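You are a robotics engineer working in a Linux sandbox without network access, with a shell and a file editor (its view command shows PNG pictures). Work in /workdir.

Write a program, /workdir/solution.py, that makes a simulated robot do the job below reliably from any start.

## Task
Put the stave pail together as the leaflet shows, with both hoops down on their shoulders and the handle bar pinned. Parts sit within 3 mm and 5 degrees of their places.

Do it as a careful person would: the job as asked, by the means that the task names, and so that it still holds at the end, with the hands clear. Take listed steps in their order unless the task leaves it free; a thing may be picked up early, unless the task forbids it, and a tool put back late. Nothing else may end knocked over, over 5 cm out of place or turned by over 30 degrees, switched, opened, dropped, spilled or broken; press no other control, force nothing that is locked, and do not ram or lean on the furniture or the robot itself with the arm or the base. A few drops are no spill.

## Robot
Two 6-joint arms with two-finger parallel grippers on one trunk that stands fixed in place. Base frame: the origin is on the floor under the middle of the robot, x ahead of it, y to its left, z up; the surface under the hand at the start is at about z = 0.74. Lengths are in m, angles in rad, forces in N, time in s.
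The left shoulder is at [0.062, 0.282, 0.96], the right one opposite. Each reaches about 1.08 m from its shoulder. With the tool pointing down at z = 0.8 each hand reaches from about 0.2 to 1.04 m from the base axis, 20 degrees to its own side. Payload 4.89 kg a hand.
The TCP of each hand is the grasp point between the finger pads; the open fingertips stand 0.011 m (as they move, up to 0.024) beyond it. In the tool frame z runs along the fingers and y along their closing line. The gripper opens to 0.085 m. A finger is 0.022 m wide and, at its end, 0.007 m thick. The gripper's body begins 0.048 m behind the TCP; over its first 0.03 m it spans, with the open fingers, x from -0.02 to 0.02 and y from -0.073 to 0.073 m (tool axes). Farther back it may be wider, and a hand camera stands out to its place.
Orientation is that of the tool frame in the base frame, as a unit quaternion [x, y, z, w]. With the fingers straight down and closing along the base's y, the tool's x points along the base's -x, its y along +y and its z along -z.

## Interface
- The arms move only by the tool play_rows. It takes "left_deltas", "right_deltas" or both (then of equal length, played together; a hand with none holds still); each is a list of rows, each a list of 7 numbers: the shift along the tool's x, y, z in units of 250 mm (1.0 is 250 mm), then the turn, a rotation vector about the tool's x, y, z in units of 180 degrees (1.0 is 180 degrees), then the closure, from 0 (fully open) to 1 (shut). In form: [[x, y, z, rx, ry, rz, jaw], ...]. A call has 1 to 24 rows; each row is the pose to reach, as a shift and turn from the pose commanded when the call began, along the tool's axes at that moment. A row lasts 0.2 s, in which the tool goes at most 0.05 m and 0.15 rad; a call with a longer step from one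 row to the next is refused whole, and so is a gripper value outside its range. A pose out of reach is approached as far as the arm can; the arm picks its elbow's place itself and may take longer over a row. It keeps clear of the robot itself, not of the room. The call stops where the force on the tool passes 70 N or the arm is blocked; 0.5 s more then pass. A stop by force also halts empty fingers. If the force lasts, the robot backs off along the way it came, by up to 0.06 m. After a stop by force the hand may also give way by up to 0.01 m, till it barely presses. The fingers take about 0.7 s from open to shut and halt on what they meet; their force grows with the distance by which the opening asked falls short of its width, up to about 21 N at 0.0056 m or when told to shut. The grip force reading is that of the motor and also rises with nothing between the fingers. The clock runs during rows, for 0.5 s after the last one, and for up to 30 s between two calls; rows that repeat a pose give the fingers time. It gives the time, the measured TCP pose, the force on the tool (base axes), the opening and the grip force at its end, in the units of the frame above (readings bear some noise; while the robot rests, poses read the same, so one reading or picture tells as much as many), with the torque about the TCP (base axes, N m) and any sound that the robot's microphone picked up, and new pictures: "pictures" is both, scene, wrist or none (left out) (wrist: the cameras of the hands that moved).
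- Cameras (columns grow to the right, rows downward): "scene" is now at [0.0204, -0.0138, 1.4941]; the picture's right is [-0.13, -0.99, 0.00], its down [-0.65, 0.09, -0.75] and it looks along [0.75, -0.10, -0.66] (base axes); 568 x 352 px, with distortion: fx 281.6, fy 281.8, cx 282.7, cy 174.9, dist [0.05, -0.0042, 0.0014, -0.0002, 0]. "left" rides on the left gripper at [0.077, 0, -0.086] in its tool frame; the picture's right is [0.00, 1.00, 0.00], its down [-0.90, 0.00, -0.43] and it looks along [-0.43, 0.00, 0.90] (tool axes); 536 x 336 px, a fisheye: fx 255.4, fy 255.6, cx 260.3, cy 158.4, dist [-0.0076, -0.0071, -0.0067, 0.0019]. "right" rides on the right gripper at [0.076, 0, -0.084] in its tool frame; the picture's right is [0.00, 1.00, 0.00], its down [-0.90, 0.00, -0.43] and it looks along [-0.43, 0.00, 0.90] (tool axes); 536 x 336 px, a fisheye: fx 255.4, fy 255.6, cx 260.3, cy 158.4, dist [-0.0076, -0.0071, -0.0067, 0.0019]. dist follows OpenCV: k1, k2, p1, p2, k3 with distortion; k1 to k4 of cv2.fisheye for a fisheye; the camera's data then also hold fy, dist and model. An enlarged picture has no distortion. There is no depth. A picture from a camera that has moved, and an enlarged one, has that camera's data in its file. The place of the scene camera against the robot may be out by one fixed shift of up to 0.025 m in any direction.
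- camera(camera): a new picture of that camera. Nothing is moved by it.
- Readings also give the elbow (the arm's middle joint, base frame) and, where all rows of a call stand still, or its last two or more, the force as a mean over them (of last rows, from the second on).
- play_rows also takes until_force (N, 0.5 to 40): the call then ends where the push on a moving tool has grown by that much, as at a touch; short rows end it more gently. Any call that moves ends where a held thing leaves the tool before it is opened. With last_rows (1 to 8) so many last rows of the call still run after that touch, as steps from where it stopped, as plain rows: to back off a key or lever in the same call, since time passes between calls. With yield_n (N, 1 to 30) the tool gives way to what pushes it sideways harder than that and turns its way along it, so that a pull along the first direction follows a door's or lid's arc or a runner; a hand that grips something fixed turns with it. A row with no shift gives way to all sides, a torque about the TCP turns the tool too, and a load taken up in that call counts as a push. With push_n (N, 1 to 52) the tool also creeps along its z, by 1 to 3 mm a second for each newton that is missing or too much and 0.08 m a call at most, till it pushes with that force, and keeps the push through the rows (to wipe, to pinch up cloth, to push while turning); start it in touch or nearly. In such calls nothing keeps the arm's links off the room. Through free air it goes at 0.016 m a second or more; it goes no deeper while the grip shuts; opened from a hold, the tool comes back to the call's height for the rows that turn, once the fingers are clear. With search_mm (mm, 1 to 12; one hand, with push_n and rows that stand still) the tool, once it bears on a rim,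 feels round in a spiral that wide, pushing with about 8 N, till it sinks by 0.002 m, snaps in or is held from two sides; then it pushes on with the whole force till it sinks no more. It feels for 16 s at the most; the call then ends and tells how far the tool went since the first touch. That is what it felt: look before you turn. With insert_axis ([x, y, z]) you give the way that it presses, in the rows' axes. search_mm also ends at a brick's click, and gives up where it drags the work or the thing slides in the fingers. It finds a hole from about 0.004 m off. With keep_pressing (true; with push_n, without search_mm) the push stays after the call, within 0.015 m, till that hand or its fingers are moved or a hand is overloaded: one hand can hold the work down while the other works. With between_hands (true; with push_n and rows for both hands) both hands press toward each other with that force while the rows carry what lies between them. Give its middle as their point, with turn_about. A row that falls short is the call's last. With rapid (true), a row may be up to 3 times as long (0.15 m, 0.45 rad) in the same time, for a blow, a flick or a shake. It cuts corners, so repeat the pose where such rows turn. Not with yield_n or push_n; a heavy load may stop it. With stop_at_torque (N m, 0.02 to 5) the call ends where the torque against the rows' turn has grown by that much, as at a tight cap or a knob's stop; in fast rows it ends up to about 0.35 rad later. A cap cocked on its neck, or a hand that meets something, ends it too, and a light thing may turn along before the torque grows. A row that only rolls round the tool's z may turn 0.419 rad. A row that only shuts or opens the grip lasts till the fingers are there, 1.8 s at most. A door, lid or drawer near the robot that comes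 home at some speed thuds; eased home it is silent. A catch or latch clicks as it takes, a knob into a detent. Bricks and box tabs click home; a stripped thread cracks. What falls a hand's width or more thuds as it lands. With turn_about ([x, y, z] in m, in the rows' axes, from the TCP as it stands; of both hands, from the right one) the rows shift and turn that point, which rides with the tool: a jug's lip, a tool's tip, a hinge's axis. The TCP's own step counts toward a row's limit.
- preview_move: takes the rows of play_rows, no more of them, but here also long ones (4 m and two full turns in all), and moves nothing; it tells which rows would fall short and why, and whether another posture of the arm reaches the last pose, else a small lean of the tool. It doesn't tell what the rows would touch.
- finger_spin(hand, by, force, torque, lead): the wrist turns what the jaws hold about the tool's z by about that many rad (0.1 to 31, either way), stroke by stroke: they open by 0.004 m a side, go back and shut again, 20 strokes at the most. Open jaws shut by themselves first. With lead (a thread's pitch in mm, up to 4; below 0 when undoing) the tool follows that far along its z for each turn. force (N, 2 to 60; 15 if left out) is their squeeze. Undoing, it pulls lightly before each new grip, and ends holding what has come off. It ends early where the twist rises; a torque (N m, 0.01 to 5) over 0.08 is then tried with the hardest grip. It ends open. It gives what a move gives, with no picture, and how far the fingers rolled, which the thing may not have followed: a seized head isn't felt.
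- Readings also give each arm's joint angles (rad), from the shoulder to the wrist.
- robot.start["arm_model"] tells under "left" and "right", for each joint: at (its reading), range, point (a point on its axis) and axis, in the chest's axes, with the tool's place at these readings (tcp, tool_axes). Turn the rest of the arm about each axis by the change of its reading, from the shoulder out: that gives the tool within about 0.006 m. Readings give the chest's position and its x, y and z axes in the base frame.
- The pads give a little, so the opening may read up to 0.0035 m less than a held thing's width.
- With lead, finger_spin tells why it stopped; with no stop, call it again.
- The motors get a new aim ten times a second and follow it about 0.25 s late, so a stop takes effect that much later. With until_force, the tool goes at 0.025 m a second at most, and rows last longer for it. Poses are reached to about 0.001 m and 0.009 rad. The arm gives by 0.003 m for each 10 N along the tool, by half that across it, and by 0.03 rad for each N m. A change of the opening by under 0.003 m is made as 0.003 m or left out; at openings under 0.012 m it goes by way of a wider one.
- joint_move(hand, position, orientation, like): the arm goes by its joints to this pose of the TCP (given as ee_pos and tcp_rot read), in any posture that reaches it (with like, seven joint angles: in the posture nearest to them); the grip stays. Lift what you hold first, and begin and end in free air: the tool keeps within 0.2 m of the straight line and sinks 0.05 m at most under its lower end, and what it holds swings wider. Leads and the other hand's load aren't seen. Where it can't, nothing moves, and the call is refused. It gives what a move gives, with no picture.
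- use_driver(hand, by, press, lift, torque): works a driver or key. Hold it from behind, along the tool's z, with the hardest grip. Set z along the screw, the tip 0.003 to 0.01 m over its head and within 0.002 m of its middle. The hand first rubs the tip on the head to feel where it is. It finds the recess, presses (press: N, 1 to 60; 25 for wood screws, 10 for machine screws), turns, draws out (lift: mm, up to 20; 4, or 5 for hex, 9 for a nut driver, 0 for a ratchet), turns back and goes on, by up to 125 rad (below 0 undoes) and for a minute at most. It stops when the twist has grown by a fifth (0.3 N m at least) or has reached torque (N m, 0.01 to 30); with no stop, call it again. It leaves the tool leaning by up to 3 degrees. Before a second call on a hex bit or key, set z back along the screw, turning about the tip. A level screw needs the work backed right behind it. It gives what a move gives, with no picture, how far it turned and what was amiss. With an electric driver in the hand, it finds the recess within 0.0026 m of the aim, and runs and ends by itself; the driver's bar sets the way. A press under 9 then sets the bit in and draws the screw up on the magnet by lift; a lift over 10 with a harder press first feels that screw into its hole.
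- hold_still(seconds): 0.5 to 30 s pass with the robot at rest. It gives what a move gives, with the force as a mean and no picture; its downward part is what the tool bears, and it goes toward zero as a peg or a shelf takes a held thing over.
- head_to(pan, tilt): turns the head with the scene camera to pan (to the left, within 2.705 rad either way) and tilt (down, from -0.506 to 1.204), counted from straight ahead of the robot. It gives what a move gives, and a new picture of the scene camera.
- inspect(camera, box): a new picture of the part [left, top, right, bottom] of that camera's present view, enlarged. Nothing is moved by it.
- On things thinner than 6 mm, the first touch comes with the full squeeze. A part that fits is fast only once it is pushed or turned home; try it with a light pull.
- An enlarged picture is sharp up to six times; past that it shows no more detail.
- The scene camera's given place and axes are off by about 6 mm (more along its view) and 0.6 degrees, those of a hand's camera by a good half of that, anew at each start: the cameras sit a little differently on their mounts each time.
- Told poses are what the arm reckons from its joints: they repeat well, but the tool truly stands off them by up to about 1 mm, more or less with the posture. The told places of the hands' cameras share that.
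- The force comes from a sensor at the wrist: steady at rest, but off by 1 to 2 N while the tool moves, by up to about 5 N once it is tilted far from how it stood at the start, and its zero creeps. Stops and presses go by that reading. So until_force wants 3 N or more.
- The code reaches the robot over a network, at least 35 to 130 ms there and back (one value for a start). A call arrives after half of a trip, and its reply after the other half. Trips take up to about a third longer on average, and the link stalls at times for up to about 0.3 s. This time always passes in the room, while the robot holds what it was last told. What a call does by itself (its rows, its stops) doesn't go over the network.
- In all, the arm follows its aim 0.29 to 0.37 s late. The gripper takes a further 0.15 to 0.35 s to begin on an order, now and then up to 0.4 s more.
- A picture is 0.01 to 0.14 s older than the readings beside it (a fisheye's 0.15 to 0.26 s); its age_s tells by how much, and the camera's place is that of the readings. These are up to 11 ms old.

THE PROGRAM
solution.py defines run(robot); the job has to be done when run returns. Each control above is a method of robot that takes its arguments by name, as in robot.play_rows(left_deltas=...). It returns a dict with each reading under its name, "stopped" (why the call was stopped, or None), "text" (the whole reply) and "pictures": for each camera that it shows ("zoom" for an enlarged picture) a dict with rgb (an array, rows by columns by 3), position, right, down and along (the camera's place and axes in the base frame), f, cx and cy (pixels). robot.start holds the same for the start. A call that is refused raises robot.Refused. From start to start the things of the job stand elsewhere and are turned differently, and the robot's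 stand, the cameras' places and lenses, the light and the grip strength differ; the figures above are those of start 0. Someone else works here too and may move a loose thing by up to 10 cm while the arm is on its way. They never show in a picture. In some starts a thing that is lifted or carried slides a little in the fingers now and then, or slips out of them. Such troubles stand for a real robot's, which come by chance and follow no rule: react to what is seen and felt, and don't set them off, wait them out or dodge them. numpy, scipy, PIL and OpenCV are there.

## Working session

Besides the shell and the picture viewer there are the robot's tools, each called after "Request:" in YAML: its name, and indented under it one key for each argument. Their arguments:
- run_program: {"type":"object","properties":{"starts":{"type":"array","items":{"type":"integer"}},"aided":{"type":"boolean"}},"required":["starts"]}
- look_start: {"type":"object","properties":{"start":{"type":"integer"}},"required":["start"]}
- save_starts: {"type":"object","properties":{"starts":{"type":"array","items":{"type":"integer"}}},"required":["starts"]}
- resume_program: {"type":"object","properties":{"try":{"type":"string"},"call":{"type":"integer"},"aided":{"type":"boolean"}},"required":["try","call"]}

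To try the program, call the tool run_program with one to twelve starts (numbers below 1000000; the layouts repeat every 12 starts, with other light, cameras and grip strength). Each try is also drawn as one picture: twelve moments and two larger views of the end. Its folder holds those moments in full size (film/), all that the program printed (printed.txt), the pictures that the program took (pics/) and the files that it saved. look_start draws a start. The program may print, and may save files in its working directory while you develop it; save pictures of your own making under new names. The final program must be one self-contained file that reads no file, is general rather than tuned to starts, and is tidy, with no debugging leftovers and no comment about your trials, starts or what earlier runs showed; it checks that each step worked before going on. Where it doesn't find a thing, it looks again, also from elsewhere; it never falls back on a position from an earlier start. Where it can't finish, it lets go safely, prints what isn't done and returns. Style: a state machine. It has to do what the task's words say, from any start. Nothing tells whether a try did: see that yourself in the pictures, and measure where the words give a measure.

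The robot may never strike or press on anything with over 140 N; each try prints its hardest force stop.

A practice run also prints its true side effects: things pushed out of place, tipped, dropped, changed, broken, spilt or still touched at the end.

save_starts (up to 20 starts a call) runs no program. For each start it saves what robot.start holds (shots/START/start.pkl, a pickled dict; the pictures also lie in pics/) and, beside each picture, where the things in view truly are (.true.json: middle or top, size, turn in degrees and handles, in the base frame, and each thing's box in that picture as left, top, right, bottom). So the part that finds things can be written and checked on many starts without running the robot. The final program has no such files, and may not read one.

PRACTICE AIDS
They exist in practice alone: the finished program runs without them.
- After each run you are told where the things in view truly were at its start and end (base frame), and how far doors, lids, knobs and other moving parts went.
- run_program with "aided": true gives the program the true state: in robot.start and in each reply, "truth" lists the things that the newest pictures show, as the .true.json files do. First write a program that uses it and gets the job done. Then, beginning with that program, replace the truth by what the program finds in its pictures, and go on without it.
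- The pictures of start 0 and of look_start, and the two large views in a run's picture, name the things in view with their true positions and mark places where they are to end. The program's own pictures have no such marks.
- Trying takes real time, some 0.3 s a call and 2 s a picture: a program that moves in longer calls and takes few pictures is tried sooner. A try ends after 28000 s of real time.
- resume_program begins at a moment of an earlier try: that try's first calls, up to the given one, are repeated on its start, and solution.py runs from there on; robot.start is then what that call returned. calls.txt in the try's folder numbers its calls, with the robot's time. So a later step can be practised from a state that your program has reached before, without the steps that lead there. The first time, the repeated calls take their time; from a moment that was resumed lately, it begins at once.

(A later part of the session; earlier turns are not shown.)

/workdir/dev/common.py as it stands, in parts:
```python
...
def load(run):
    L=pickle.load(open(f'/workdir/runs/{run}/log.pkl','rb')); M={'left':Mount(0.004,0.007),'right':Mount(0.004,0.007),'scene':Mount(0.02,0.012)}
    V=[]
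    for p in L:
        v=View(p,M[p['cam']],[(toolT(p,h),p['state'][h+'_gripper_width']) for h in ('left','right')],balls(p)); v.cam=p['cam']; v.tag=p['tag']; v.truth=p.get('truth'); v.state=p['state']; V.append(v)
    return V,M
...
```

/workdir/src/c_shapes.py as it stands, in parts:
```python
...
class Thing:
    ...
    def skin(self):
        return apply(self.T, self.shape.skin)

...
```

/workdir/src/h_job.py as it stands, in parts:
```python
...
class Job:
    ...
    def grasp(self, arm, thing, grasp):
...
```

```bash
cd /workdir; sed -n 1,360p src/h_job.py
```

```text
from g_find import *  # dev

# --------------------------------------------------------------------- pail

LONG_SLOTS, FAR_SLOTS, NEAR_SLOTS = (0, 6), (7, 8, 9, 10, 11), (1, 2, 3, 4, 5)
STEPS = [("long", LONG_SLOTS), ("short", FAR_SLOTS), ("short", NEAR_SLOTS),
         ("wide", ("wide",)), ("narrow", ("narrow",)), ("bar", ("bar",)), ("pin", ("pin",))]
NAMES = {"bottom": "bottom", "short": "short stave", "long": "long stave", "wide": "wide hoop", "narrow": "narrow hoop",
         "bar": "handle bar", "pin": "pin"}
STAVE_TOP = FLOOR + STAVE_LENGTH["short"]
HOOP_Z = {"wide": FLOOR + SHOULDERS[0], "narrow": FLOOR + SHOULDERS[1]}
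BAR_Y = STAVE_RADII[2] + 0.8 * MM + BAR_NECK


class Pail:
    """The bottom and the parts put on it so far. The bottom's y points to the left long stave."""

    def __init__(self, bottom):
        bottom.T = pose(bottom.T[:3, 3], rot(wrap(yaw_of(bottom.T), FACET) * EZ))
        self.bottom = bottom
        self.parts = {}

    def take_stock(self, world):
        """Count as fitted just those things that are at a place in the pail."""
        self.parts = {}
        for kind, slots in STEPS[:-1]:
            for slot, thing in itertools.product(slots, world.of_kind(kind)):
                off = thing.middle - apply(self.place(slot), thing.shape.middle)
                if np.linalg.norm(off * [1, 1, 0.1 if kind in HOOPS else 1]) < 8 * MM and (kind not in STAVE_LENGTH or gap(thing.T, self.place(slot))[1] < 0.2):
                    self.parts[slot] = thing
        for pin in world.of_kind("pin") if "bar" in self.parts else []:
            if gap(pin.T, self.place("pin"))[0] < 5 * MM:
                self.parts["pin"] = pin

    def imagined(self, world, shift):
        """The world without its loose parts, and with the pail built on the bottom after it has moved by the shift."""
        built = [Thing(kind, shifted(self.place(slot), shift)) for kind, slots in STEPS[:-1] for slot in slots]
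        return world.changed(world.of_kind(*NAMES), built + [self.bottom.at(shifted(self.bottom.T, shift))])

    @property
    def score(self):
        """How well the last pictures bore the pail out as a whole."""
        return sum(t.score * t.visible for t in self.members) / (sum(t.visible for t in self.members) + 1)

    @property
    def between_steps(self):
        return len(self.parts) in itertools.accumulate(len(slots) for _, slots in STEPS)

    @property
    def members(self):
        return [self.bottom, *self.parts.values()]

    @property
    def points(self):
        return np.vstack([t.skin[::60] for t in self.members])

    def landmarks(self, kind):
        """What a hand's camera should take in to line up a part of this kind."""
        if kind in STAVE_LENGTH:
            return self.bottom.skin[::200]
        if kind == "pin":
            return apply(self.parts["bar"].T, cuboid((0.03, BAR_END), (-0.02, 0.02), (0,)))
        return apply(self.bottom.T, layers((polygon(STAVE_RADII[2], 12), STAVE_TOP), (polygon(STAVE_RADII[2], 2, math.pi / 2), 0.19)))

    def next_step(self):
        for kind, slots in STEPS:
            free = [slot for slot in slots if slot not in self.parts]
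            if free:
                return kind, free
        return None, []

    def place(self, slot):
        """Where the part for a slot is to end."""
        T = self.bottom.T
        if slot in HOOPS:
            return T @ pose(HOOP_Z[slot] * EZ)
        if slot == "bar":
            return T @ pose([0, BAR_Y, FLOOR + EYE_Z], rot(-math.pi / 2 * EZ))
        if slot == "pin":
            return pose(apply(self.parts["bar"].T, BAR_HOLE * EX) + (BAR_SIDE / 2 - PIN_SHAFT) * EZ, T[:3, :3])
        return T @ turned(slot * FACET * EZ) @ pose([0, APOTHEM + 0.4 * MM, FLOOR])

    @property
    def staves(self):
        return {slot: part for slot, part in self.parts.items() if part.kind in STAVE_LENGTH}

    def stray(self, slot):
        """How far a part is from its place: at its middle, or about half of that at a stave's top or a hoop's rim."""
        part, place = self.parts[slot], self.place(slot)
        middle = part.middle - apply(place, part.shape.middle)
        if part.kind in HOOPS:
            return max(abs(middle[2]), 0.55 * (abs(middle[2]) + HOOPS[slot][0] * min(tilt_of(part.T), math.pi - tilt_of(part.T))))
        top = middle + (part.T - place)[:3, 2] * part.shape.middle[2]
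        return max(np.linalg.norm(middle), 0.55 * np.linalg.norm(top))

    @property
    def unknowns(self):
        """The pail may have been nudged as a whole, and the bar may have slid in it."""
        bar = [part for part in self.members if part.kind == "bar"]
        return [Unknown(group, NUDGED) for group in ([part for part in self.members if part not in bar], bar) if group]

    def bar_pose(self):
        """The bar's place, in line with the holes as they now stand."""
        T = self.place("bar")
        left, right = (apply(self.parts[slot].T, np.array([0, 5 * MM, EYE_Z])) for slot in LONG_SLOTS)
        along = unit(right - left)
        return pose(left + along * (along @ (T[:3, 3] - left)), frame(along, T[:3, 2])[:, [2, 1, 0]] * [1, -1, 1])

    def stave_seats(self, slot, free):
        T = self.place(slot)
        hover = T @ pose(19 * MM * EZ)
        beside = [self.parts.get((slot + side) % FACETS) for side in (1, -1)]
        cost = 3.0 * (all(beside) and len(free) > 1) + 1.0 * (not any(p and p.kind == "long" for p in beside))
        cost += 0.7 * (not any(beside))
        starts = [(hover @ pose([0, 0.025, 0.006]), 0.4), (hover @ pose(0.115 * EZ), 0.8)]
        if not any(beside):
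            starts.append((hover @ pose(0.012 * EZ), 0.0))
        for side, part in zip((1, -1), beside):
            if any(beside) and not part:
                starts.append((self.place(slot + 0.5 * side) @ pose(0.027 * EZ), 0.0))
        return [Seat(slot, [start, hover, T], cost + extra) for start, extra in starts]

    def seats(self, kind, free):
        if kind in STAVE_LENGTH:
            return [seat for slot in free for seat in self.stave_seats(slot, free)]
        T = self.place(kind)
        if kind == "bar":
            travel = BAR_END - BAR_Y + STAVE_RADII[2]
            ends = [T, T @ turned(math.pi * EX)]
            return [Seat(kind, [end @ pose(-(travel + back) * EX) for back in (0.015, 0.004)] + [end]) for end in ends]
        ends = [T @ turned(k * math.pi / 12 * EZ) for k in range(24)]
        if kind == "pin":
            return [Seat(kind, [shifted(end, (PIN_SHAFT + up) * EZ) for up in (0.02, 0.004)] + [end]) for end in ends]
        height = HOOPS[kind][1]
        heights = [FLOOR + STAVE_LENGTH["long"] + 0.012, STAVE_TOP + 0.004, STAVE_TOP + 0.0035 + PINCH[kind] - height]
        ends += [end @ pose(height * EZ, rot(math.pi * EX)) for end in ends]
        return [Seat(kind, [shifted(end, (z - HOOP_Z[kind]) * EZ) for z in heights]) for end in ends]


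# ------------------------------------------------------------- state machine

IN_HAND = (0.004, 0.0005, 0.004, 0.02, 0.08, 0.02)
LYING = (0.004, 0.004, 0.001, 0.01, 0.01, 0.08)
NUDGED = (0.004, 0.004, 1e-6, 1e-6, 1e-6, 0.03)
LEANING = (0.001, 0.0005, 0.0003, 0.04, 0.012, 0.02)
RESTING = (0.001, 0.001, 0.001, 0.004, 0.004, 0.001)
ASTRAY, ASKEW = 2.0 * MM, 3.0 * MM
RETRIES, SETBACKS, MENDINGS, CLEARINGS, MOST_STATES = 5, 6, 8, 16, 700

# From where a hand's camera surveys the table: ahead of its middle, to the hand's side of it, yaw and tilt.
LOOKOUTS = [(-0.30, 0.40, 0, 0), (-0.30, 0.10, 0, 0), (-0.12, 0.02, 0, 0), (-0.08, 0.24, 0, 0.1), (-0.08, 0.45, 0, 0.1),
            (0.06, 0.38, 0, 0.1), (0.04, 0.16, 0, 0.15), (-0.02, 0.10, 1.3, 0), (-0.22, 0.10, 1.3, 0), (0.0, 0.30, 2.6, 0),
            (-0.20, 0.42, -1.5, 0), (0.04, 0.42, -1.5, 0), (0.0, 0.18, -1.5, 0)]
TALLEST = 0.26


class Job:
    """Each state is a method that does one step and gives the next state."""

    def __init__(self, robot):
        self.rig, self.world, self.pail = Rig(robot), World(), None
        self.plan = self.arm = self.slot = self.way = self.helper = None
        self.after_parking = None
        self.retries = self.setbacks = self.mendings = self.clearings = self.progress = 0

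    def run(self):
        state = self.survey
        for _ in range(MOST_STATES):
            try:
                state = state()
            except Trouble as trouble:
                state = self.setback(state, trouble)
            if not state:
                return
        self.abandon()

    def setback(self, state, trouble):
        print(f"{state.__name__}: {trouble}")
        self.setbacks += 1
        return self.recover if self.setbacks < SETBACKS + 4 else self.abandon

    def retry(self, reason):
        """Back the load out the way it came, to line it up anew."""
        self.retries += 1
        if self.retries > RETRIES:
            raise Trouble(reason)
        print(f"Once more: {reason}")
        arm, other = self.arm, self.rig.other(self.arm)
        if arm.trail:
            self.rig.withdraw(arm, *arm.trail[::-1])
        if other.load:
            self.release(other)
            self.make_room(arm)
        return self.carry

    # ---- moving

    def space(self, arm):
        return Space(self.world, [arm.load], self.rig.other(arm))

    def travel(self, arm, goal):
        if max(gap(arm.T, goal)) > 0.002:
            arm.trail = []
            self.rig.run(arm, Route(self.space(arm), arm, goal).rows())
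        arm.trail = []

    def make_room(self, arm):
        other = self.rig.other(arm)
        self.travel(other, home_pose(other))

    def go_home(self):
        for arm in sorted(self.rig.arms, key=lambda arm: -arm.T[2, 3]):
            self.travel(arm, home_pose(arm))

    def stand_off(self, arm, T, direction, distances):
        """The first pose along a direction that is well clear of the things, else the farthest that can be had."""
        space, best = self.space(arm), shifted(T, distances[0] * direction)
        carried = apply(arm.grip, arm.load.shape.sparse) if arm.load else None
        width = arm.width if arm.load else arm.opening
        before = -math.inf
        for distance in distances:
            goal = shifted(T, distance * direction)
            clearance = space.gaps(arm.kin, arm.joints(goal), width, carried)[0][0]
            if not arm.reaches(goal) or clearance < min(before - MM, 5 * MM):
                break
            best, before = goal, clearance
            if clearance > 0.016:
                break
        return best

    def grasp(self, arm, thing, grasp):
        T, opening = thing.T @ grasp.T, arm.opening
        self.rig.slide(arm, backed(T, gap(arm.T, T)[0]), backed(T, 0.022))
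        if self.rig.feel(arm, T, force=6):
            raise Trouble(f"the fingers met something on the way to the {NAMES[thing.kind]}")
        self.rig.set_jaws(arm, 0.0)
        if abs(arm.width - grasp.width) > 3 * MM:
            self.rig.set_jaws(arm, opening)
            raise Trouble(f"the fingers did not close on the {NAMES[thing.kind]}")
        arm.load, arm.grip = thing, inv(grasp.T)

    def release(self, arm, play=RELEASE):
        arm.load = None
        self.rig.set_jaws(arm, arm.width + play)
        self.rig.withdraw(arm, self.stand_off(arm, arm.T, -arm.T[:3, 2], (0.04, 0.06, 0.09, 0.12)))

    def take_hold(self, hold):
        """Grip a part where it stands."""
        arm, part = hold.arm, hold.thing
        arm.opening = hold.opening
        T = part.T @ hold.grasp.T
        self.travel(arm, self.stand_off(arm, T, -T[:3, 2], (0.04, 0.08, 0.12)))
        if part in self.pail.members:
            self.measure_pail(self.look(arm, part.skin[::20], self.pail.points))
        else:
            self.measure_loose(arm, part)
        self.grasp(arm, part, hold.grasp)

    def set_upright(self, arm):
        slot = next(slot for slot, part in self.pail.parts.items() if part is arm.load)
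        self.rig.feel(arm, arm.holding(self.pail.place(slot)), force=12)

    # ---- looking

    def tour(self, aside):
        """Pictures from above, by each hand in turn. Until they are read, all the room below counts as filled."""
        world, views = self.world, []
        lid = min(world.table_z + TALLEST, min(arm.T[2, 3] for arm in self.rig.arms) - 0.04)
        world.clutter = layers((lattice(world.table, 0.012), lid))
        for arm in self.rig.arms:
            self.make_room(arm)
            arm.opening = OPEN
            for ahead, out, yaw, tilt in LOOKOUTS:
                x, y = world.table.mean(0) + [ahead + aside, (out + aside) * arm.kin.sign]
                T = pose([x, y, world.table_z + TALLEST + 0.08], rot((yaw + 10 * aside) * arm.kin.sign * EZ) @ rot(-tilt * EY) @ DOWN)
                if arm.reaches(T) and self.space(arm).gaps(arm.kin, arm.joints(T), OPEN)[0][0] > 0.015:
                    self.travel(arm, T)
                    views.append(self.rig.picture(arm.side))
        self.go_home()
        return views

    def look(self, arm, points, context=np.zeros((0, 3))):
        """Enlarged views of the points from all cameras; the far ones take in the context too."""
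        wide = np.vstack([points, context])
        return self.rig.zoom(arm.side, points) + self.rig.zoom("scene", wide) + self.rig.zoom(self.rig.other(arm).side, wide)

    def measure_loose(self, arm, thing):
        world = self.world
        views, others = self.look(arm, thing.skin[::20]), [t for t in world.things if t is not thing]
        spread = np.minimum(LYING, freedom(world, thing))
        adjust([Unknown([thing], spread)], views, others, camera="jitter")
        other_way = right_way_round(world, thing, views, others)
        if gap(other_way.T, thing.T)[1] > 1:
            thing.T, thing.score = other_way.T, other_way.score
        if thing.score < SEEN:
            raise Trouble(f"the {NAMES[thing.kind]} is not where it should be")
        if thing.kind in ("bar", "pin"):
            fit_lengthwise(thing, views, others, spread)

    def held(self, arm):
        return Unknown([arm.load], IN_HAND, arm.T @ pose(0.01 * EZ))

    def find_load(self, arm, views):
        """Find how the load lies in the hand, even if it has turned or slid there. Tells whether it is seen."""
        load, pads = arm.load, arm.T @ pose(0.01 * EZ)
        guesses = [load.at(load.T)]
        slips = [pose([0, 0, z], rot(turn * EY)) for z in (0, 0.008) for turn in (0, 0.12, -0.12, 0.3, -0.3, 0.55, -0.55, 0.9, -0.9)]
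        slips += [turned(turn * axis) for axis in (EX, EZ) for turn in (0.3, -0.3)]
        others = [t for t in self.world.things if t is not load]
        if fit(guesses[0], views, others, COARSE[1:], IN_HAND, pads) < SURE + 0.1:
            guesses += [load.at(pads @ slip @ inv(pads) @ load.T) for slip in slips]
            for guess in guesses[1:]:
                fit(guess, views, others, COARSE, IN_HAND, pads)
        best = max(guesses, key=lambda guess: guess.score * guess.visible / (guess.visible + 20))
        if best.score > 0.3:
            load.T = best.T
            if load.kind in ("bar", "pin"):
                fit_lengthwise(load, views, others, IN_HAND, pads)
            arm.grip = inv(arm.T) @ load.T
        return best.score > 0.3

    def measure_load(self, arm, with_pail=False):
        """Find how the load lies in the hand, and where the pail stands against it."""
        load, pail = arm.load, self.pail
        if with_pail:
            views = self.look(arm, np.vstack([load.skin[::20], pail.landmarks(load.kind)]), pail.points)
        else:
            views = self.look(arm, load.skin[::20])
        seen = self.find_load(arm, views)
        if with_pail:
            adjust([Unknown(pail.members, NUDGED)], views, self.world.things, (6, 4, 2.5))
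        adjust([self.held(arm)] + (pail.unknowns if with_pail else []), views, self.world.things, FINE, "jitter")
        arm.grip = inv(arm.T) @ load.T
        if not seen or load.score < SEEN:
            raise Trouble(f"the {NAMES[load.kind]} is not seen in the hand")
        if with_pail and pail.score < FAINT:
            raise Trouble("the pail is not where it should be")

    def measure_bar(self):
        """Find the held bar, the stave that the other hand braces, and the rest of the pail."""
        arm, stave = self.arm, self.rig.other(self.arm).load
        views = self.look(arm, np.vstack([arm.load.skin[::20], stave.skin[::40]]), self.pail.points)
        if not self.find_load(arm, views):
            raise Trouble("the handle bar is not seen in the hand")
        rest = [t for t in self.pail.members if t is not stave]
        adjust([self.held(arm), Unknown([stave], LEANING, stave.T), Unknown(rest, NUDGED)], views, self.world.things, FINE, "jitter")
        for hand in self.rig.arms:
            hand.grip = inv(hand.T) @ hand.load.T

    def is_down(self):
        load = self.arm.load
        off = load.middle - apply(self.pail.place(self.slot), load.shape.middle)
        return off[2] < 2.5 * MM and np.linalg.norm(off) < 5 * MM

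    def measure_pail(self, views):
        """Find the pail, and then each of its parts by itself."""
        pail, things = self.pail, self.world.things
        adjust([Unknown(pail.members, NUDGED)], views, things, COARSE[1:], "jitter")
        if pail.score < FAINT:
            raise Trouble("the pail is not where it should be")
```

```bash
cd /workdir; sed -n 361,700p src/h_job.py
```

```text
        for slot, stave in pail.staves.items():
            tries = []
            for lean in (0, 0.03, 0.06, 0.09, -0.02):
                stave.T = pail.place(slot) @ turned(lean * EX)
                tries.append((fit(stave, views, things, FINE, LEANING, stave.T) - 2 * abs(lean), stave.T))
            stave.T = max(tries, key=lambda pair: pair[0])[1]
        if "bar" in pail.parts:
            fit_lengthwise(pail.parts["bar"], views, things, FREE)
        unknowns = [Unknown([t], LEANING, t.T) if t.kind in STAVE_LENGTH else Unknown([t], RESTING if t.kind in HOOPS else FREE)
                    for t in pail.parts.values()]
        adjust(unknowns + [Unknown([pail.bottom], FIXED)], views, things, FINE[1:], "jitter")

    # ---- planning

    def loose(self, *kinds):
        return [t for t in self.world.of_kind(*kinds) if t not in self.pail.members]

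    def seats(self):
        kind, free = self.pail.next_step()
        seats = self.pail.seats(kind, free)
        if kind == "bar":
            holds = plan_holds(self.world, self.rig.arms, self.pail.parts[0], brace_grasps())
            seats = [Seat(kind, seat.way, hold.cost, hold) for seat in seats for hold in holds]
        return seats

    def set_aside(self, things):
        """The state that begins to get one of the things into the open, or None."""
        self.plan = self.clearings < CLEARINGS and plan_clearing(self.world, self.rig.arms, things, self.loose(*GRASPS))
        self.clearings += bool(self.plan)
        self.after_parking = self.clear_site
        return self.plan and getattr(self, self.plan.action)

    # ---- states

    def survey(self):
        rig, world = self.rig, self.world
        if self.setbacks > SETBACKS:
            return self.finish
        if world.things:
            self.go_home()
        else:
            rig.aim_head(0.8 * EX + world.table_z * EZ)
            world.table = find_table(list(rig.lenses.values()), world.table_z)
        views = []
        for aside in (0.0, -0.05):
            views += self.tour(aside)
            if not world.things:
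                world.table = find_table(views, world.table_z)
            survey = Survey(world, views, self.pail.members if self.pail else ())
            survey.update()
            if not survey.missing(*GRASPS):
                break
        if survey.missing("bottom"):
            raise Trouble("the pail's bottom is not found")
        bottom = world.of_kind("bottom")[0]
        if not self.pail or self.pail.bottom is not bottom:
            self.pail = Pail(bottom)
        self.pail.take_stock(world)
        place_camera(world, [rig.aim_head(bottom.middle)], (30, 20, 12, 8, 5, 4), 0.018 * np.array([0 * EX, EX, -EX, EY, -EY]))
        tiles = [bottom.middle + cuboid((-0.15, 0.15), (y - 0.12, y + 0.12), (0, 0.15)) for y in (-0.25, 0, 0.25)]
        place_camera(world, [view for tile in tiles for view in rig.zoom("scene", tile)], (5, 3, 2, 1.5))
        return self.clear_site

    def clear_site(self):
        """Parts go aside that lie where the pail is to stand, or that it would hem in."""
        world, arms, pail = self.world, self.rig.arms, self.pail
        shift = np.zeros(3) if pail.parts else plan_site(world, arms, pail.bottom)
        future = pail.imagined(world, shift)
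        parts = self.loose(*GRASPS)
        for part in parts:
            skin = part.skin - pail.bottom.T[:3, 3]
            distance = np.min([np.linalg.norm((skin - t * shift)[:, :2], axis=1) for t in np.linspace(0, 1, 5)], 0)
            in_the_way = (distance < RIM + 0.008).any() if shift.any() else (distance[skin[:, 2] > RIM_TOP] < RIM).any()
            if not in_the_way and distance.min() < RIM + 0.08:
                now, later = plan_lift(world.changed(parts), arms, [part]), plan_lift(future, arms, [part])
                in_the_way = not later or (now and later.cost > now.cost + 3)
            state = in_the_way and self.set_aside([part])
            if state:
                return state
        self.plan = shift.any() and self.clearings < CLEARINGS and plan_draw(world, arms, pail.bottom, shift)
        self.clearings += bool(self.plan)
        return self.draw if self.plan else self.choose

    def draw(self):
        arm = self.plan.arm
        self.make_room(arm)
        self.take_hold(self.plan)
        self.rig.feel(arm, shifted(arm.T, self.plan.shift), force=12)
        self.release(arm)
        return self.survey

    def choose(self):
        kind, _ = self.pail.next_step()
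        if not kind:
            return self.finish
        if not self.loose(kind):
            raise Trouble(f"no {NAMES[kind]} is found")
        seats = self.seats()
        if not seats:
            raise Trouble(f"there is no way to fit the {NAMES[kind]}")
        self.plan, self.after_parking = plan_fetch(self.world, self.rig.arms, self.loose(kind), seats), None
        if self.plan:
            return self.pick
        state = self.set_aside(self.loose(kind))
        if not state:
            raise Trouble(f"no {NAMES[kind]} can be reached")
        return state

    def pick(self):
        arm, thing, grasp = self.plan.arm, self.plan.thing, self.plan.grasp
        self.arm, self.retries = arm, 0
        self.make_room(arm)
        arm.opening = self.plan.opening
        T = thing.T @ grasp.T
        self.travel(arm, self.stand_off(arm, T, -T[:3, 2], (0.05, 0.08, 0.11, 0.14)))
        self.measure_loose(arm, thing)
        thing.misses.append(thing.T @ grasp.T)
        if np.dot(gap(thing.T @ grasp.T, T), (1, 0.02)) > 6 * MM:
            thing.misses.pop()
            return self.clear_site
        self.grasp(arm, thing, grasp)
        self.rig.withdraw(arm, self.stand_off(arm, arm.T, EZ, (0.03, 0.06, 0.1, 0.14)))
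        self.measure_load(arm)
        return self.park if self.after_parking else self.carry if grasp.final else self.hand_over

    def park(self):
        arm, thing = self.arm, self.arm.load
        self.make_room(arm)
        parking = plan_parking(self.world, arm, self.pail.bottom.middle)
        if not parking:
            raise Trouble(f"there is no room to set the {NAMES[thing.kind]} down")
        self.travel(arm, shifted(parking.T, 0.05 * EZ))
        self.rig.slide(arm, shifted(parking.T, 0.025 * EZ))
        self.rig.feel(arm, shifted(parking.T, -2 * MM * EZ))
        self.release(arm, 0.02)
        thing.T = shifted(thing.T, (self.world.table_z - thing.skin[:, 2].min()) * EZ)
        if self.after_parking != self.survey:
            self.measure_loose(arm, thing)
        return self.after_parking

    def drag(self):
        arm, thing = self.plan.arm, self.plan.thing
        self.make_room(arm)
        self.rig.set_jaws(arm, 0.0)
        self.travel(arm, self.stand_off(arm, self.plan.T, EZ, (0.06, 0.1, 0.14)))
        planned = thing.middle
        self.measure_loose(arm, thing)
        T = shifted(self.plan.T, thing.middle - planned)
        self.rig.slide(arm, shifted(T, 0.03 * EZ), shifted(T, 0.015 * EZ))
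        if not self.rig.feel(arm, shifted(T, -6 * MM * EZ), force=3, step=0.002):
            raise Trouble(f"the fingers do not come down on the {NAMES[thing.kind]}")
        self.rig.run(arm, straight([arm.T, shifted(arm.T, self.plan.shift)], 0.004), push_n=4)
        self.world.things.remove(thing)
        self.rig.withdraw(arm, self.stand_off(arm, arm.T, EZ, (0.06, 0.1, 0.14)))
        return self.survey

    def hand_over(self):
        giver, taker, thing = self.arm, self.rig.other(self.arm), self.arm.load
        x = self.world.table[0, 0] + 0.15
        places = [np.array([x, self.pail.bottom.T[1, 3] + y, self.world.table_z + 0.28]) for y in (-0.17, 0.17)]
        relay = plan_relay(self.world, giver, taker, self.seats(), places)
        if not relay:
            raise Trouble(f"there is no way to hand the {NAMES[thing.kind]} over")
        self.travel(giver, giver.holding(relay.held))
        taker.opening = relay.grasp.width + 20 * MM
        self.travel(taker, backed(thing.T @ relay.grasp.T, 0.06))
        self.measure_load(giver)
        self.grasp(taker, thing, relay.grasp)
        taker.trail, giver.load, self.arm = [], None, taker
        self.rig.set_jaws(giver, giver.width + 12 * MM)
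        self.rig.withdraw(giver, backed(giver.T, 0.06))
        self.make_room(taker)
        self.measure_load(taker)
        return self.carry

    def carry(self):
        arm = self.arm
        plan = functools.partial(plan_seat, Space(self.world, [arm.load]), arm, arm.load.shape, inv(arm.grip), arm.width, self.seats())
        seating = plan() or plan(slack=2 * MM)
        if not seating:
            raise Trouble(f"the {NAMES[arm.load.kind]} can't be fitted as it is held")
        self.slot, self.helper = seating.seat.name, seating.seat.helper
        self.way = inv(self.pail.place(self.slot)) @ seating.seat.way
        self.travel(arm, self.goal(0))
        self.measure_load(arm, with_pail=True)
        if np.dot(gap(arm.T, self.goal(0)), (1, 0.15)) > 8 * MM:
            return self.retry(f"the {NAMES[arm.load.kind]} has shifted in the hand")
        self.rig.slide(arm, self.goal(0), step=0.01)
        return {"wide": self.lay_hoop, "narrow": self.lay_hoop, "bar": self.thread_bar, "pin": self.set_pin}.get(self.slot, self.set_stave)

    def goal(self, k):
        return self.arm.holding(self.pail.place(self.slot) @ self.way[k])

    def set_stave(self):
        self.rig.feel(self.arm, self.goal(1), shifted(self.goal(2), -2 * MM * EZ), force=6)
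        return self.let_go() if self.is_down() else self.retry("the stave is not down in the groove")

    def let_go(self, play=RELEASE):
        part = self.arm.load
        self.pail.parts[self.slot] = part
        self.release(self.arm, play)
        part.T = self.pail.place(self.slot) if self.slot not in ("bar", "pin") else part.T
        return self.inspect

    def inspect(self):
        pail = self.pail
        self.measure_pail(self.look(self.arm, pail.points[::4] if "wide" in pail.parts else pail.landmarks("short"), pail.points))
        if len(pail.parts) > self.progress:
            self.progress, self.setbacks = len(pail.parts), 0
        for part in pail.parts.values():
            if part.score < FAINT and part.visible > 90:
                raise Trouble(f"a {NAMES[part.kind]} is not in its place")
        self.slot = max(pail.staves, key=pail.stray, default=None)
        if pail.staves and pail.stray(self.slot) > (ASTRAY if pail.between_steps else ASKEW) and self.mendings < MENDINGS:
            self.mendings += 1
            return self.spread if self.slot in LONG_SLOTS and "wide" in pail.parts else self.straighten
        return self.choose

    def straighten(self):
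        stave = self.pail.parts[self.slot]
        holds = plan_holds(self.world, self.rig.arms, stave, crown_grasps(stave.kind))
        if not holds:
            return self.choose
        self.arm = holds[0].arm
        self.make_room(self.arm)
        self.take_hold(holds[0])
        self.set_upright(self.arm)
        return self.let_go()

    def spread(self):
        """Under the hoops one long stave follows the other, so both are set upright together."""
        holds = [plan_holds(self.world, self.rig.arms, self.pail.parts[slot], brace_grasps()) for slot in LONG_SLOTS]
        pairs = [(a, b) for a, b in itertools.product(*holds) if a.stance.leaves_room(b.arm, b.stance.T, OPEN, 0.012)]
        if not pairs:
            return self.straighten
        pair = min(pairs, key=lambda pair: pair[0].cost + pair[1].cost)
        self.make_room(pair[0].arm)
        for hold in pair:
            self.take_hold(hold)
        for arm in self.rig.arms:
            self.set_upright(arm)
        for arm in self.rig.arms:
            self.release(arm)
        return self.inspect

    def lay_hoop(self):
        arm = self.arm
        if self.rig.feel(arm, self.goal(1), force=5):
            return self.retry("the hoop meets the long staves")
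        self.measure_load(arm, with_pail=True)
        if self.rig.feel(arm, self.goal(1), self.goal(2), force=5) and arm.T[2, 3] > self.goal(2)[2, 3] + 2 * MM:
            return self.retry("the hoop meets the short staves")
        return self.let_go(37 * MM)

    def thread_bar(self):
        arm = self.arm
        self.take_hold(self.helper)
        self.set_upright(self.helper.arm)
        self.rig.slide(arm, self.goal(1), step=0.01)
        self.measure_bar()
        start, end = (self.pail.bar_pose() @ self.way[k] for k in (1, 2))
        self.rig.slide(arm, arm.holding(start), step=0.005)
        if self.rig.feel(arm, arm.holding(end @ pose(-7 * MM * EX)), force=9 + 2 * self.retries):
            return self.retry("the handle bar sticks")
        return self.seat_bar

    def seat_bar(self):
        """Push the bar on till its head bears on the braced stave."""
        arm, helper, bar = self.arm, self.rig.other(self.arm), self.arm.load
        for force in (6, 12):
            self.rig.feel(arm, shifted(arm.T, 0.013 * bar.T[:3, 0]), force=force, step=1.2 * MM)
            self.measure_bar()
            if (inv(self.pail.place("bar")) @ bar.T)[0, 3] > -1.5 * MM:
                self.let_go()
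                self.set_upright(helper)
                self.release(helper)
                return self.inspect
        return self.retry("the handle bar stops short")

    def set_pin(self):
        arm = self.arm
        self.rig.slide(arm, self.goal(1), step=0.01)
        self.measure_load(arm, with_pail=True)
        self.rig.slide(arm, self.goal(1), step=0.005)
        self.rig.feel(arm, shifted(self.goal(2), -1 * MM * EZ), force=5 + self.retries, step=0.003)
        self.measure_load(arm, with_pail=True)
        return self.let_go() if self.is_down() else self.retry("the pin is not down in its hole")

    def recover(self):
        """Back out the way the hands came, let go of the pail, and put down what is still held."""
        members = self.pail.members if self.pail else []
        for arm in sorted(self.rig.arms, key=lambda arm: (arm.load is not None) + (arm.load in members)):
            if arm.load in members:
                self.release(arm)
            elif arm.trail:
                self.rig.withdraw(arm, *arm.trail[::-1])
        for arm in self.rig.arms:
            if arm.load and (self.find_load(arm, self.look(arm, arm.load.skin[::20])) or arm.width > 4 * MM):
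                self.arm, self.after_parking = arm, self.survey
                return self.park
            if arm.load:
                self.world.things.remove(arm.load)
                arm.load = None
        return self.survey

    def finish(self):
        self.go_home()
        return self.report()

    def abandon(self):
        """Lower what is held till it rests, let go and rise."""
        for arm in self.rig.arms:
            with contextlib.suppress(Trouble):
                if arm.load:
                    self.rig.feel(arm, shifted(arm.T, (self.world.table_z - arm.load.skin[:, 2].min()) * EZ))
                    self.rig.set_jaws(arm, arm.width + RELEASE)
                self.rig.feel(arm, shifted(arm.T, max(0.0, self.world.table_z + TALLEST - arm.T[2, 3]) * EZ), force=10)
        return self.report()

    def report(self):
        missing = [NAMES[kind] for kind, slots in STEPS for slot in slots if not self.pail or slot not in self.pail.parts]
        askew = [NAMES[part.kind] for slot, part in self.pail.parts.items() if self.pail.stray(slot) > ASKEW] if self.pail else []
        if missing or askew:
            print(f"Not done. Not fitted: {', '.join(missing) or 'none'}. Askew: {', '.join(askew) or 'none'}.")
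        else:
            print("The pail is together.")


def run(robot):
    Job(robot).run()
```

```bash
cd /workdir; cat dev/sm; cat dev/show.py dev/top.py dev/ed.py; grep -n "" runs/032_start42/log.txt | cut -c1-260 | sed -n 1,400p | grep -v "^.*adj" | tail -90
```

```text
#!/bin/bash
# sm RUN: short summary of each try
for d in /workdir/runs/$1*/; do echo "== $(basename $d) $(grep -c '^\[' $d/log.txt) states; last: $(grep '^\[\|^END' $d/log.txt | tail -1 | cut -c1-60)"; grep '^!!\|Error\|SOUND\|OFF' $d/log.txt | cut -c1-${3:-190} | head -${2:-12}; done
"""show.py RUN call[,call..] [height]: redo logged adjusts and draw them"""
import sys; sys.path.insert(0,'/workdir/dev')
from devrun import *
from common import draw,save
def panel(run,n,H=420,redo=True):
    unknowns,views,others,a,k=pickle.load(open(f'/workdir/runs/{run}/adj_{n:04d}.pkl','rb'))
    if redo: d_fit.adjust(unknowns,views,others,*a,**k)
    th=[t for u in unknowns for t in u.things]; ims=[]
    for v in views:
        im=draw(v,th,others,scale=2); ims.append(cv2.resize(im,(im.shape[1]*H//im.shape[0],H),interpolation=cv2.INTER_AREA))
    im=np.hstack(ims); cv2.putText(im,str(n),(3,14),0,0.5,(255,255,0),1); return im
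def grid(ims,W=1700):
    rows=[[]]
    for im in ims:
        if sum(i.shape[1] for i in rows[-1])+im.shape[1]>W and rows[-1]: rows.append([])
        rows[-1].append(im)
    rows=[np.hstack(r) for r in rows]; w=max(r.shape[1] for r in rows)
    return np.vstack([np.pad(r,((0,0),(0,w-r.shape[1]),(0,0))) for r in rows])
if __name__=='__main__':
    H=int(sys.argv[3]) if len(sys.argv)>3 else 420
    save(grid([panel(sys.argv[1],int(n),H) for n in sys.argv[2].split(',')]))
from dry import *
def top(w,centre,half=0.2,px=560,extra=()):
    im=np.full((px,px,3),(100,122,106),np.uint8); f=lambda p:np.round((centre[[1,0]]+half-p[...,[1,0]])/(2*half)*px).astype(np.int32)
    pieces=[(apply(t.T,p),t) for t in w.things for p in t.shape.pieces]
    for P,t in sorted(pieces,key=lambda a:a[0][:,2].max() if a[1].kind!='leaflet' else 0):
        col={'short':(235,200,130),'long':(255,235,160),'pin':(220,40,40),'leaflet':(250,250,250)}.get(t.kind,(170,110,60)); h=cv2.convexHull(f(P)); cv2.fillConvexPoly(im,h,col); cv2.polylines(im,[h],True,(60,40,20))
    for p in f(w.clutter): cv2.circle(im,tuple(map(int,p)),1,(0,0,255))
    for P in extra: cv2.polylines(im,[cv2.convexHull(f(P))],True,(0,0,0))
    for t in w.of_kind('short','long'): cv2.putText(im,f'{(t.skin[:,2].max()-0.74)*1000:.0f}',tuple(map(int,f(t.middle))),0,0.4,(0,0,160),1)
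    return im
def stuck(i):
    j=make(i); K,P=pickle.load(open(f'/tmp/stuck{i}.pkl','rb'))
    for t,(k,T) in zip(j.world.things,K): t.T=T
    j.pail.parts={k:j.world.things[n] for k,n in P.items()}; return j
if __name__=='__main__':
    ims=[]
    for i in map(int,sys.argv[1].split(',')):
        j=stuck(i); kind,free=j.pail.next_step(); L=[t for t in j.world.of_kind(kind) if t not in j.pail.members]
        print(i,kind,free,j.pail.bottom.T[:2,3].round(2),[(t.middle.round(3).tolist(),round(t.T[2,1],2),covered(Space(j.world,[t]),t)) for t in L])
        im=top(j.world,(L[0].middle+j.pail.bottom.middle)/2 if i==1 else L[0].middle,0.32 if i==1 else 0.16); cv2.putText(im,str(i),(3,14),0,0.5,(255,255,0),1); ims.append(im)
    sheet(ims,'/workdir/v/a.png',3)
def sub(f,a,b):
    f='/workdir/'+f; s=open(f).read(); assert s.count(a)==1,(f,a[:60],s.count(a)); open(f,'w').write(s.replace(a,b))
def between(f,a,b,new):
    f='/workdir/'+f; s=open(f).read(); i=s.index(a); j=s.index(b,i) if b else len(s); open(f,'w').write(s[:i]+new+s[j:])
A,B,C,D,E,F,G,H=['src/'+n+'.py' for n in 'a_geom b_camera c_shapes d_fit e_motion f_grasp g_find h_job'.split()]
139:   stray {0: 0.4, 6: 0.5, 11: 0.4, 7: 0.3} min score (0.59, 282, '0') {}
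140:   OFF [('short', [0.74, -0.494, 0.748], 90, 4)]
141:[559] t=986 cpu=229 choose 
142:[559] t=986 cpu=229 pick right short [ 0.709 -0.374  0.8  ] final=True cost=1.1 along=[ 0.  0. -1.] closing=[0. 1. 0.] z=117 open=30 park=False
144:   closed 566 10.5 [ 0.5 -0.1 -0.2]
146:[569] t=1000 cpu=230 carry 
149:[574] t=1008 cpu=230 set_stave slot 10
150:   stop 575 stopped in row 15 (right hand): touch; the commanded pose now lies on the row's line, as f r [ 0.6 -0.6 -0.2] [0.7138 0.088  0.8716]
151:   down True [ 0.2 -0.1  0.2 -4.3  0.7  2.8]
152:[577] t=1015 cpu=230 inspect 
155:   stray {0: 0.5, 6: 0.5, 11: 0.3, 7: 0.2, 10: 0.9} min score (0.55, 146, '11') {}
156:   OFF [('short', [0.74, -0.494, 0.748], 90, 4)]
157:[580] t=1015 cpu=231 choose 
158:[580] t=1015 cpu=231 pick right short [ 0.824 -0.368  0.8  ] final=True cost=1.1 along=[ 0.  0. -1.] closing=[-0. -1. -0.] z=117 open=30 park=False
160:   closed 588 10.5 [ 0.9 -0.6 -0.2]
162:[591] t=1031 cpu=232 carry 
165:[596] t=1038 cpu=232 set_stave slot 8
166:   stop 597 stopped in row 15 (right hand): touch; the commanded pose now lies on the row's line, as f r [ 0.4 -1.   0. ] [0.7268 0.0203 0.8717]
167:   down True [ 0.5 -0.   0.5 -0.5 -3.4  0.1]
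168:[599] t=1044 cpu=232 inspect 
171:   stray {0: 0.3, 6: 0.3, 11: 0.6, 7: 0.4, 10: 0.9, 8: 0.5} min score (0.44, 101, '11') {}
172:   OFF [('short', [0.74, -0.494, 0.748], 90, 4)]
173:[602] t=1044 cpu=233 choose 
174:[602] t=1044 cpu=234 pick left short [0.877 0.294 0.8  ] final=True cost=1.6 along=[ 0.  0. -1.] closing=[0. 1. 0.] z=117 open=30 park=False
176:   closed 610 10.5 [ 0.1 -1.   0.3]
178:[614] t=1062 cpu=234 carry 
181:[619] t=1068 cpu=235 set_stave slot 9
182:   down True [ 1.  -0.3  0.7  2.3 -1.4 -3.8]
183:[622] t=1075 cpu=235 inspect 
186:   stray {0: 0.5, 6: 0.4, 11: 1.3, 7: 0.8, 10: 1.7, 8: 1.6, 9: 1.3} min score (0.57, 94, '7') {}
187:   OFF [('short', [0.74, -0.494, 0.748], 90, 4)]
188:[625] t=1075 cpu=236 choose 
189:[625] t=1075 cpu=236 pick right short [ 0.885 -0.063  0.8  ] final=True cost=0.4 along=[ 0.26  0.   -0.97] closing=[0. 1. 0.] z=119 open=30 park=False
191:   closed 633 10.5 [ 0.9 -0.2 -0.5]
193:[637] t=1092 cpu=237 carry 
196:[642] t=1100 cpu=238 set_stave slot 1
197:   down True [ 0.5 -0.4  0.5 -3.6 -2.   0.4]
198:[645] t=1106 cpu=238 inspect 
201:   stray {0: 0.6, 6: 0.3, 11: 0.9, 7: 0.4, 10: 0.7, 8: 1.0, 9: 1.0, 1: 1.0} min score (0.31, 51, '8') {}
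202:   OFF [('short', [0.74, -0.494, 0.748], 90, 4)]
203:[648] t=1106 cpu=239 choose 
204:[648] t=1106 cpu=239 pick left short [0.819 0.441 0.8  ] final=True cost=0.4 along=[-0.26  0.   -0.97] closing=[-0. -1. -0.] z=119 open=30 park=False
206:   closed 656 10.5 [-0.6 -1.4  1.3]
208:[660] t=1122 cpu=240 carry 
211:[666] t=1132 cpu=240 set_stave slot 5
212:   down True [-0.5  0.3 -0.3  1.4  1.2 -0.3]
213:[669] t=1139 cpu=240 inspect 
216:   stray {0: 0.6, 6: 0.7, 11: 0.4, 7: 0.6, 10: 1.0, 8: 1.1, 9: 0.4, 1: 1.4, 5: 0.5} min score (0.56, 35, '10') {}
217:   OFF [('short', [0.74, -0.494, 0.748], 90, 4)]
218:[672] t=1139 cpu=241 choose 
219:[672] t=1139 cpu=242 pick right short [ 0.761 -0.051  0.748] final=False cost=5.1 along=[ 0. -1.  0.] closing=[1. 0. 0.] z=55 open=60 park=False
221:   closed 680 39.1 [ 0.2 -1.2  0.6]
223:[684] t=1157 cpu=242 hand_over 
225:   closed 692 10.5 [1.9 0.1 0.6]
227:[697] t=1178 cpu=243 carry 
230:[702] t=1183 cpu=244 set_stave slot 4
231:   down True [ 1.1 -0.4 -0.4 -2.7 -0.5  0.3]
232:[705] t=1190 cpu=244 inspect 
235:   stray {0: 0.5, 6: 0.6, 11: 0.7, 7: 0.7, 10: 0.5, 8: 1.7, 9: 0.4, 1: 1.2, 5: 1.1, 4: 1.1} min score (0.53, 119, '5') {}
236:   OFF [('short', [0.74, -0.494, 0.748], 90, 4)]
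237:[708] t=1190 cpu=245 choose 
238:[708] t=1190 cpu=245 pick left short [0.588 0.526 0.747] final=False cost=5.8 along=[0.   0.97 0.26] closing=[-1. -0. -0.] z=49 open=60 park=False
240:   closed 715 39.1 [-0.5 -1.1  0.2]
242:[718] t=1206 cpu=246 hand_over 
244:   closed 726 10.5 [ 3.7 -0.8  0.2]
246:[731] t=1230 cpu=247 carry 
249:[737] t=1241 cpu=248 set_stave slot 2
250:   down True [-0.1 -0.3 -0.6  0.  -0.5  0.1]
251:[740] t=1248 cpu=248 inspect 
254:   stray {0: 0.6, 6: 0.9, 11: 0.5, 7: 0.9, 10: 0.7, 8: 1.1, 9: 1.3, 1: 1.4, 5: 0.8, 4: 1.1, 2: 0.2} min score (0.25, 51, '7') {}
255:   OFF [('short', [0.74, -0.494, 0.748], 90, 4)]
256:[743] t=1248 cpu=249 choose 
257:[743] t=1248 cpu=250 pick right short [ 0.741 -0.495  0.752] final=False cost=6.4 along=[-0.   -0.87 -0.5 ] closing=[1. 0. 0.] z=66 open=60 park=False
259:   stop 751 stopped in row 2 (right hand): the force on the tool passed its limit at 70 N (the reading r [ 2.1  0.7 -1.7] [ 0.7344 -0.4983  0.7759]
260:   closed 751 0.0 [ 2.1  0.7 -1.7]
261:!! TROUBLE [752] pick: the fingers did not close on the short stave [51.5, 60.1]
262:   OFF [('short', [0.745, -0.467, 0.748], 90, 28)]
263:[752] t=1270 cpu=250 recover 
264:[753] t=1275 cpu=250 survey 
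265:   found {'bottom': [0.77], 'wide': [0.72], 'narrow': [0.62], 'short': [0.67, 0.61, 0.62, 0.49, 0.39, 0.69, 0.68, 0.85, 0.55, 0.64], 'long': [0.74, 0.75], 'bar': [0.81], 'pin': [0.68], 'rack': [0.77, 0.71], 'block': [0.81], 'leaflet': [0.18]} 1980 [0, 6, 7
266:   OFF [('short', [0.745, -0.467, 0.748], 90, 3)]
267:[818] t=1395 cpu=282 clear_site 
268:[818] t=1395 cpu=282 choose 
269:[818] t=1395 cpu=282 pick right short [ 0.746 -0.468  0.751] final=False cost=5.7 along=[ 0. -1.  0.] closing=[-1. -0. -0.] z=65 open=60 park=False
271:   stop 824 stopped in row 2 (right hand): the force on the tool passed its limit at 70 N (the reading r [0.6 0.4 0.9] [ 0.7423 -0.4717  0.775 ]
272:   closed 824 0.0 [0.6 0.4 0.9]
273:!! TROUBLE [825] pick: the fingers did not close on the short stave [85.3, 60.1]
274:   OFF [('short', [0.748, -0.452, 0.748], 90, 15)]
275:GIVE UP
276:END 1408.8
```

```bash
cd /workdir; ls runs/032_start42/adj_07[45]* runs/032_start42/adj_08*; sed -n '743,753p;818,826p' runs/032_start42/calls.txt | cut -c1-300; cat > /tmp/t.py <<'E'
import sys; sys.path.insert(0,'/workdir/dev')
from show import *
for n in (743,818):
    job,name=pickle.load(open(f'/workdir/runs/032_start42/ck_{n:04d}.pkl','rb'))
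    p=job.plan; print(n,name)
    print(p.thing.T.round(4)); print((p.thing.T@p.grasp.T).round(4), p.thing.skin[:,2].min(), job.world.table_z)
E
OMP_NUM_THREADS=1 python /tmp/t.py; grep -n "adj 7[45]\|adj 82" runs/032_start42/log.txt | cut -c1-200
```

```text
runs/032_start42/adj_0743.pkl
runs/032_start42/adj_0748.pkl
runs/032_start42/adj_0821.pkl
743 1248.5 s inspect
744 1251.5 s play_rows
745 1257.4 s play_rows
746 1262.3 s play_rows
747 1262.5 s inspect
748 1262.6 s inspect
749 1265.0 s play_rows
750 1266.9 s play_rows
751 1268.6 s play_rows
752 1270.5 s play_rows
753 1274.6 s play_rows
818 1396.5 s inspect
819 1401.1 s play_rows
820 1401.2 s inspect
821 1401.2 s inspect
822 1402.9 s play_rows
823 1404.8 s play_rows
824 1406.9 s play_rows
825 1408.8 s play_rows
743 pick
[[-0.0872 -0.0234 -0.9959  0.801 ]
 [-0.9843 -0.1519  0.0898 -0.4989]
 [-0.1534  0.9881 -0.0097  0.7447]
 [ 0.      0.      0.      1.    ]]
[[ 0.8508 -0.0872  0.5182  0.7343]
 [-0.1537 -0.9843  0.0867 -0.4974]
 [ 0.5025 -0.1534 -0.8509  0.7726]
 [ 0.      0.      0.      1.    ]] 0.7409637366247753 0.74
818 pick
[[-0.0805 -0.0213 -0.9965  0.8057]
 [-0.9836 -0.1604  0.0829 -0.4717]
 [-0.1616  0.9868 -0.0081  0.7438]
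 [ 0.      0.      0.      1.    ]]
[[-0.9965  0.0805  0.0213  0.7403]
 [ 0.0829  0.9836  0.1604 -0.4705]
 [-0.0081  0.1616 -0.9868  0.7694]
 [ 0.      0.      0.      1.    ]] 0.7401479570785422 0.74
252:   adj 743 3 views bottom [ 0.7  0.2 -0.  -0.   0.   0.5] s=0.64 v=244
253:   adj 743 3 views long [-0.1  0.2  0.   1.   0.5  1.4] s=0.56 v=175 | long [ 0.1 -0.  -0.   1.   0.6 -0.9] s=0.66 v=77 | short [-0.   0.1  0.   1.2  1.6  2.7] s=0.37 v=69
258:   adj 748 2 views short [-0.3  0.1 -1.8 -3.7 -1.7  5.6] s=0.66 v=214
270:   adj 821 2 views short [ 0.6  1.  -2.1 -3.9 -0.7  3.8] s=0.64 v=208
```

```bash
cd /workdir; OMP_NUM_THREADS=1 python dev/show.py 032_start42 748,821 520
```

```text
(no output)
```

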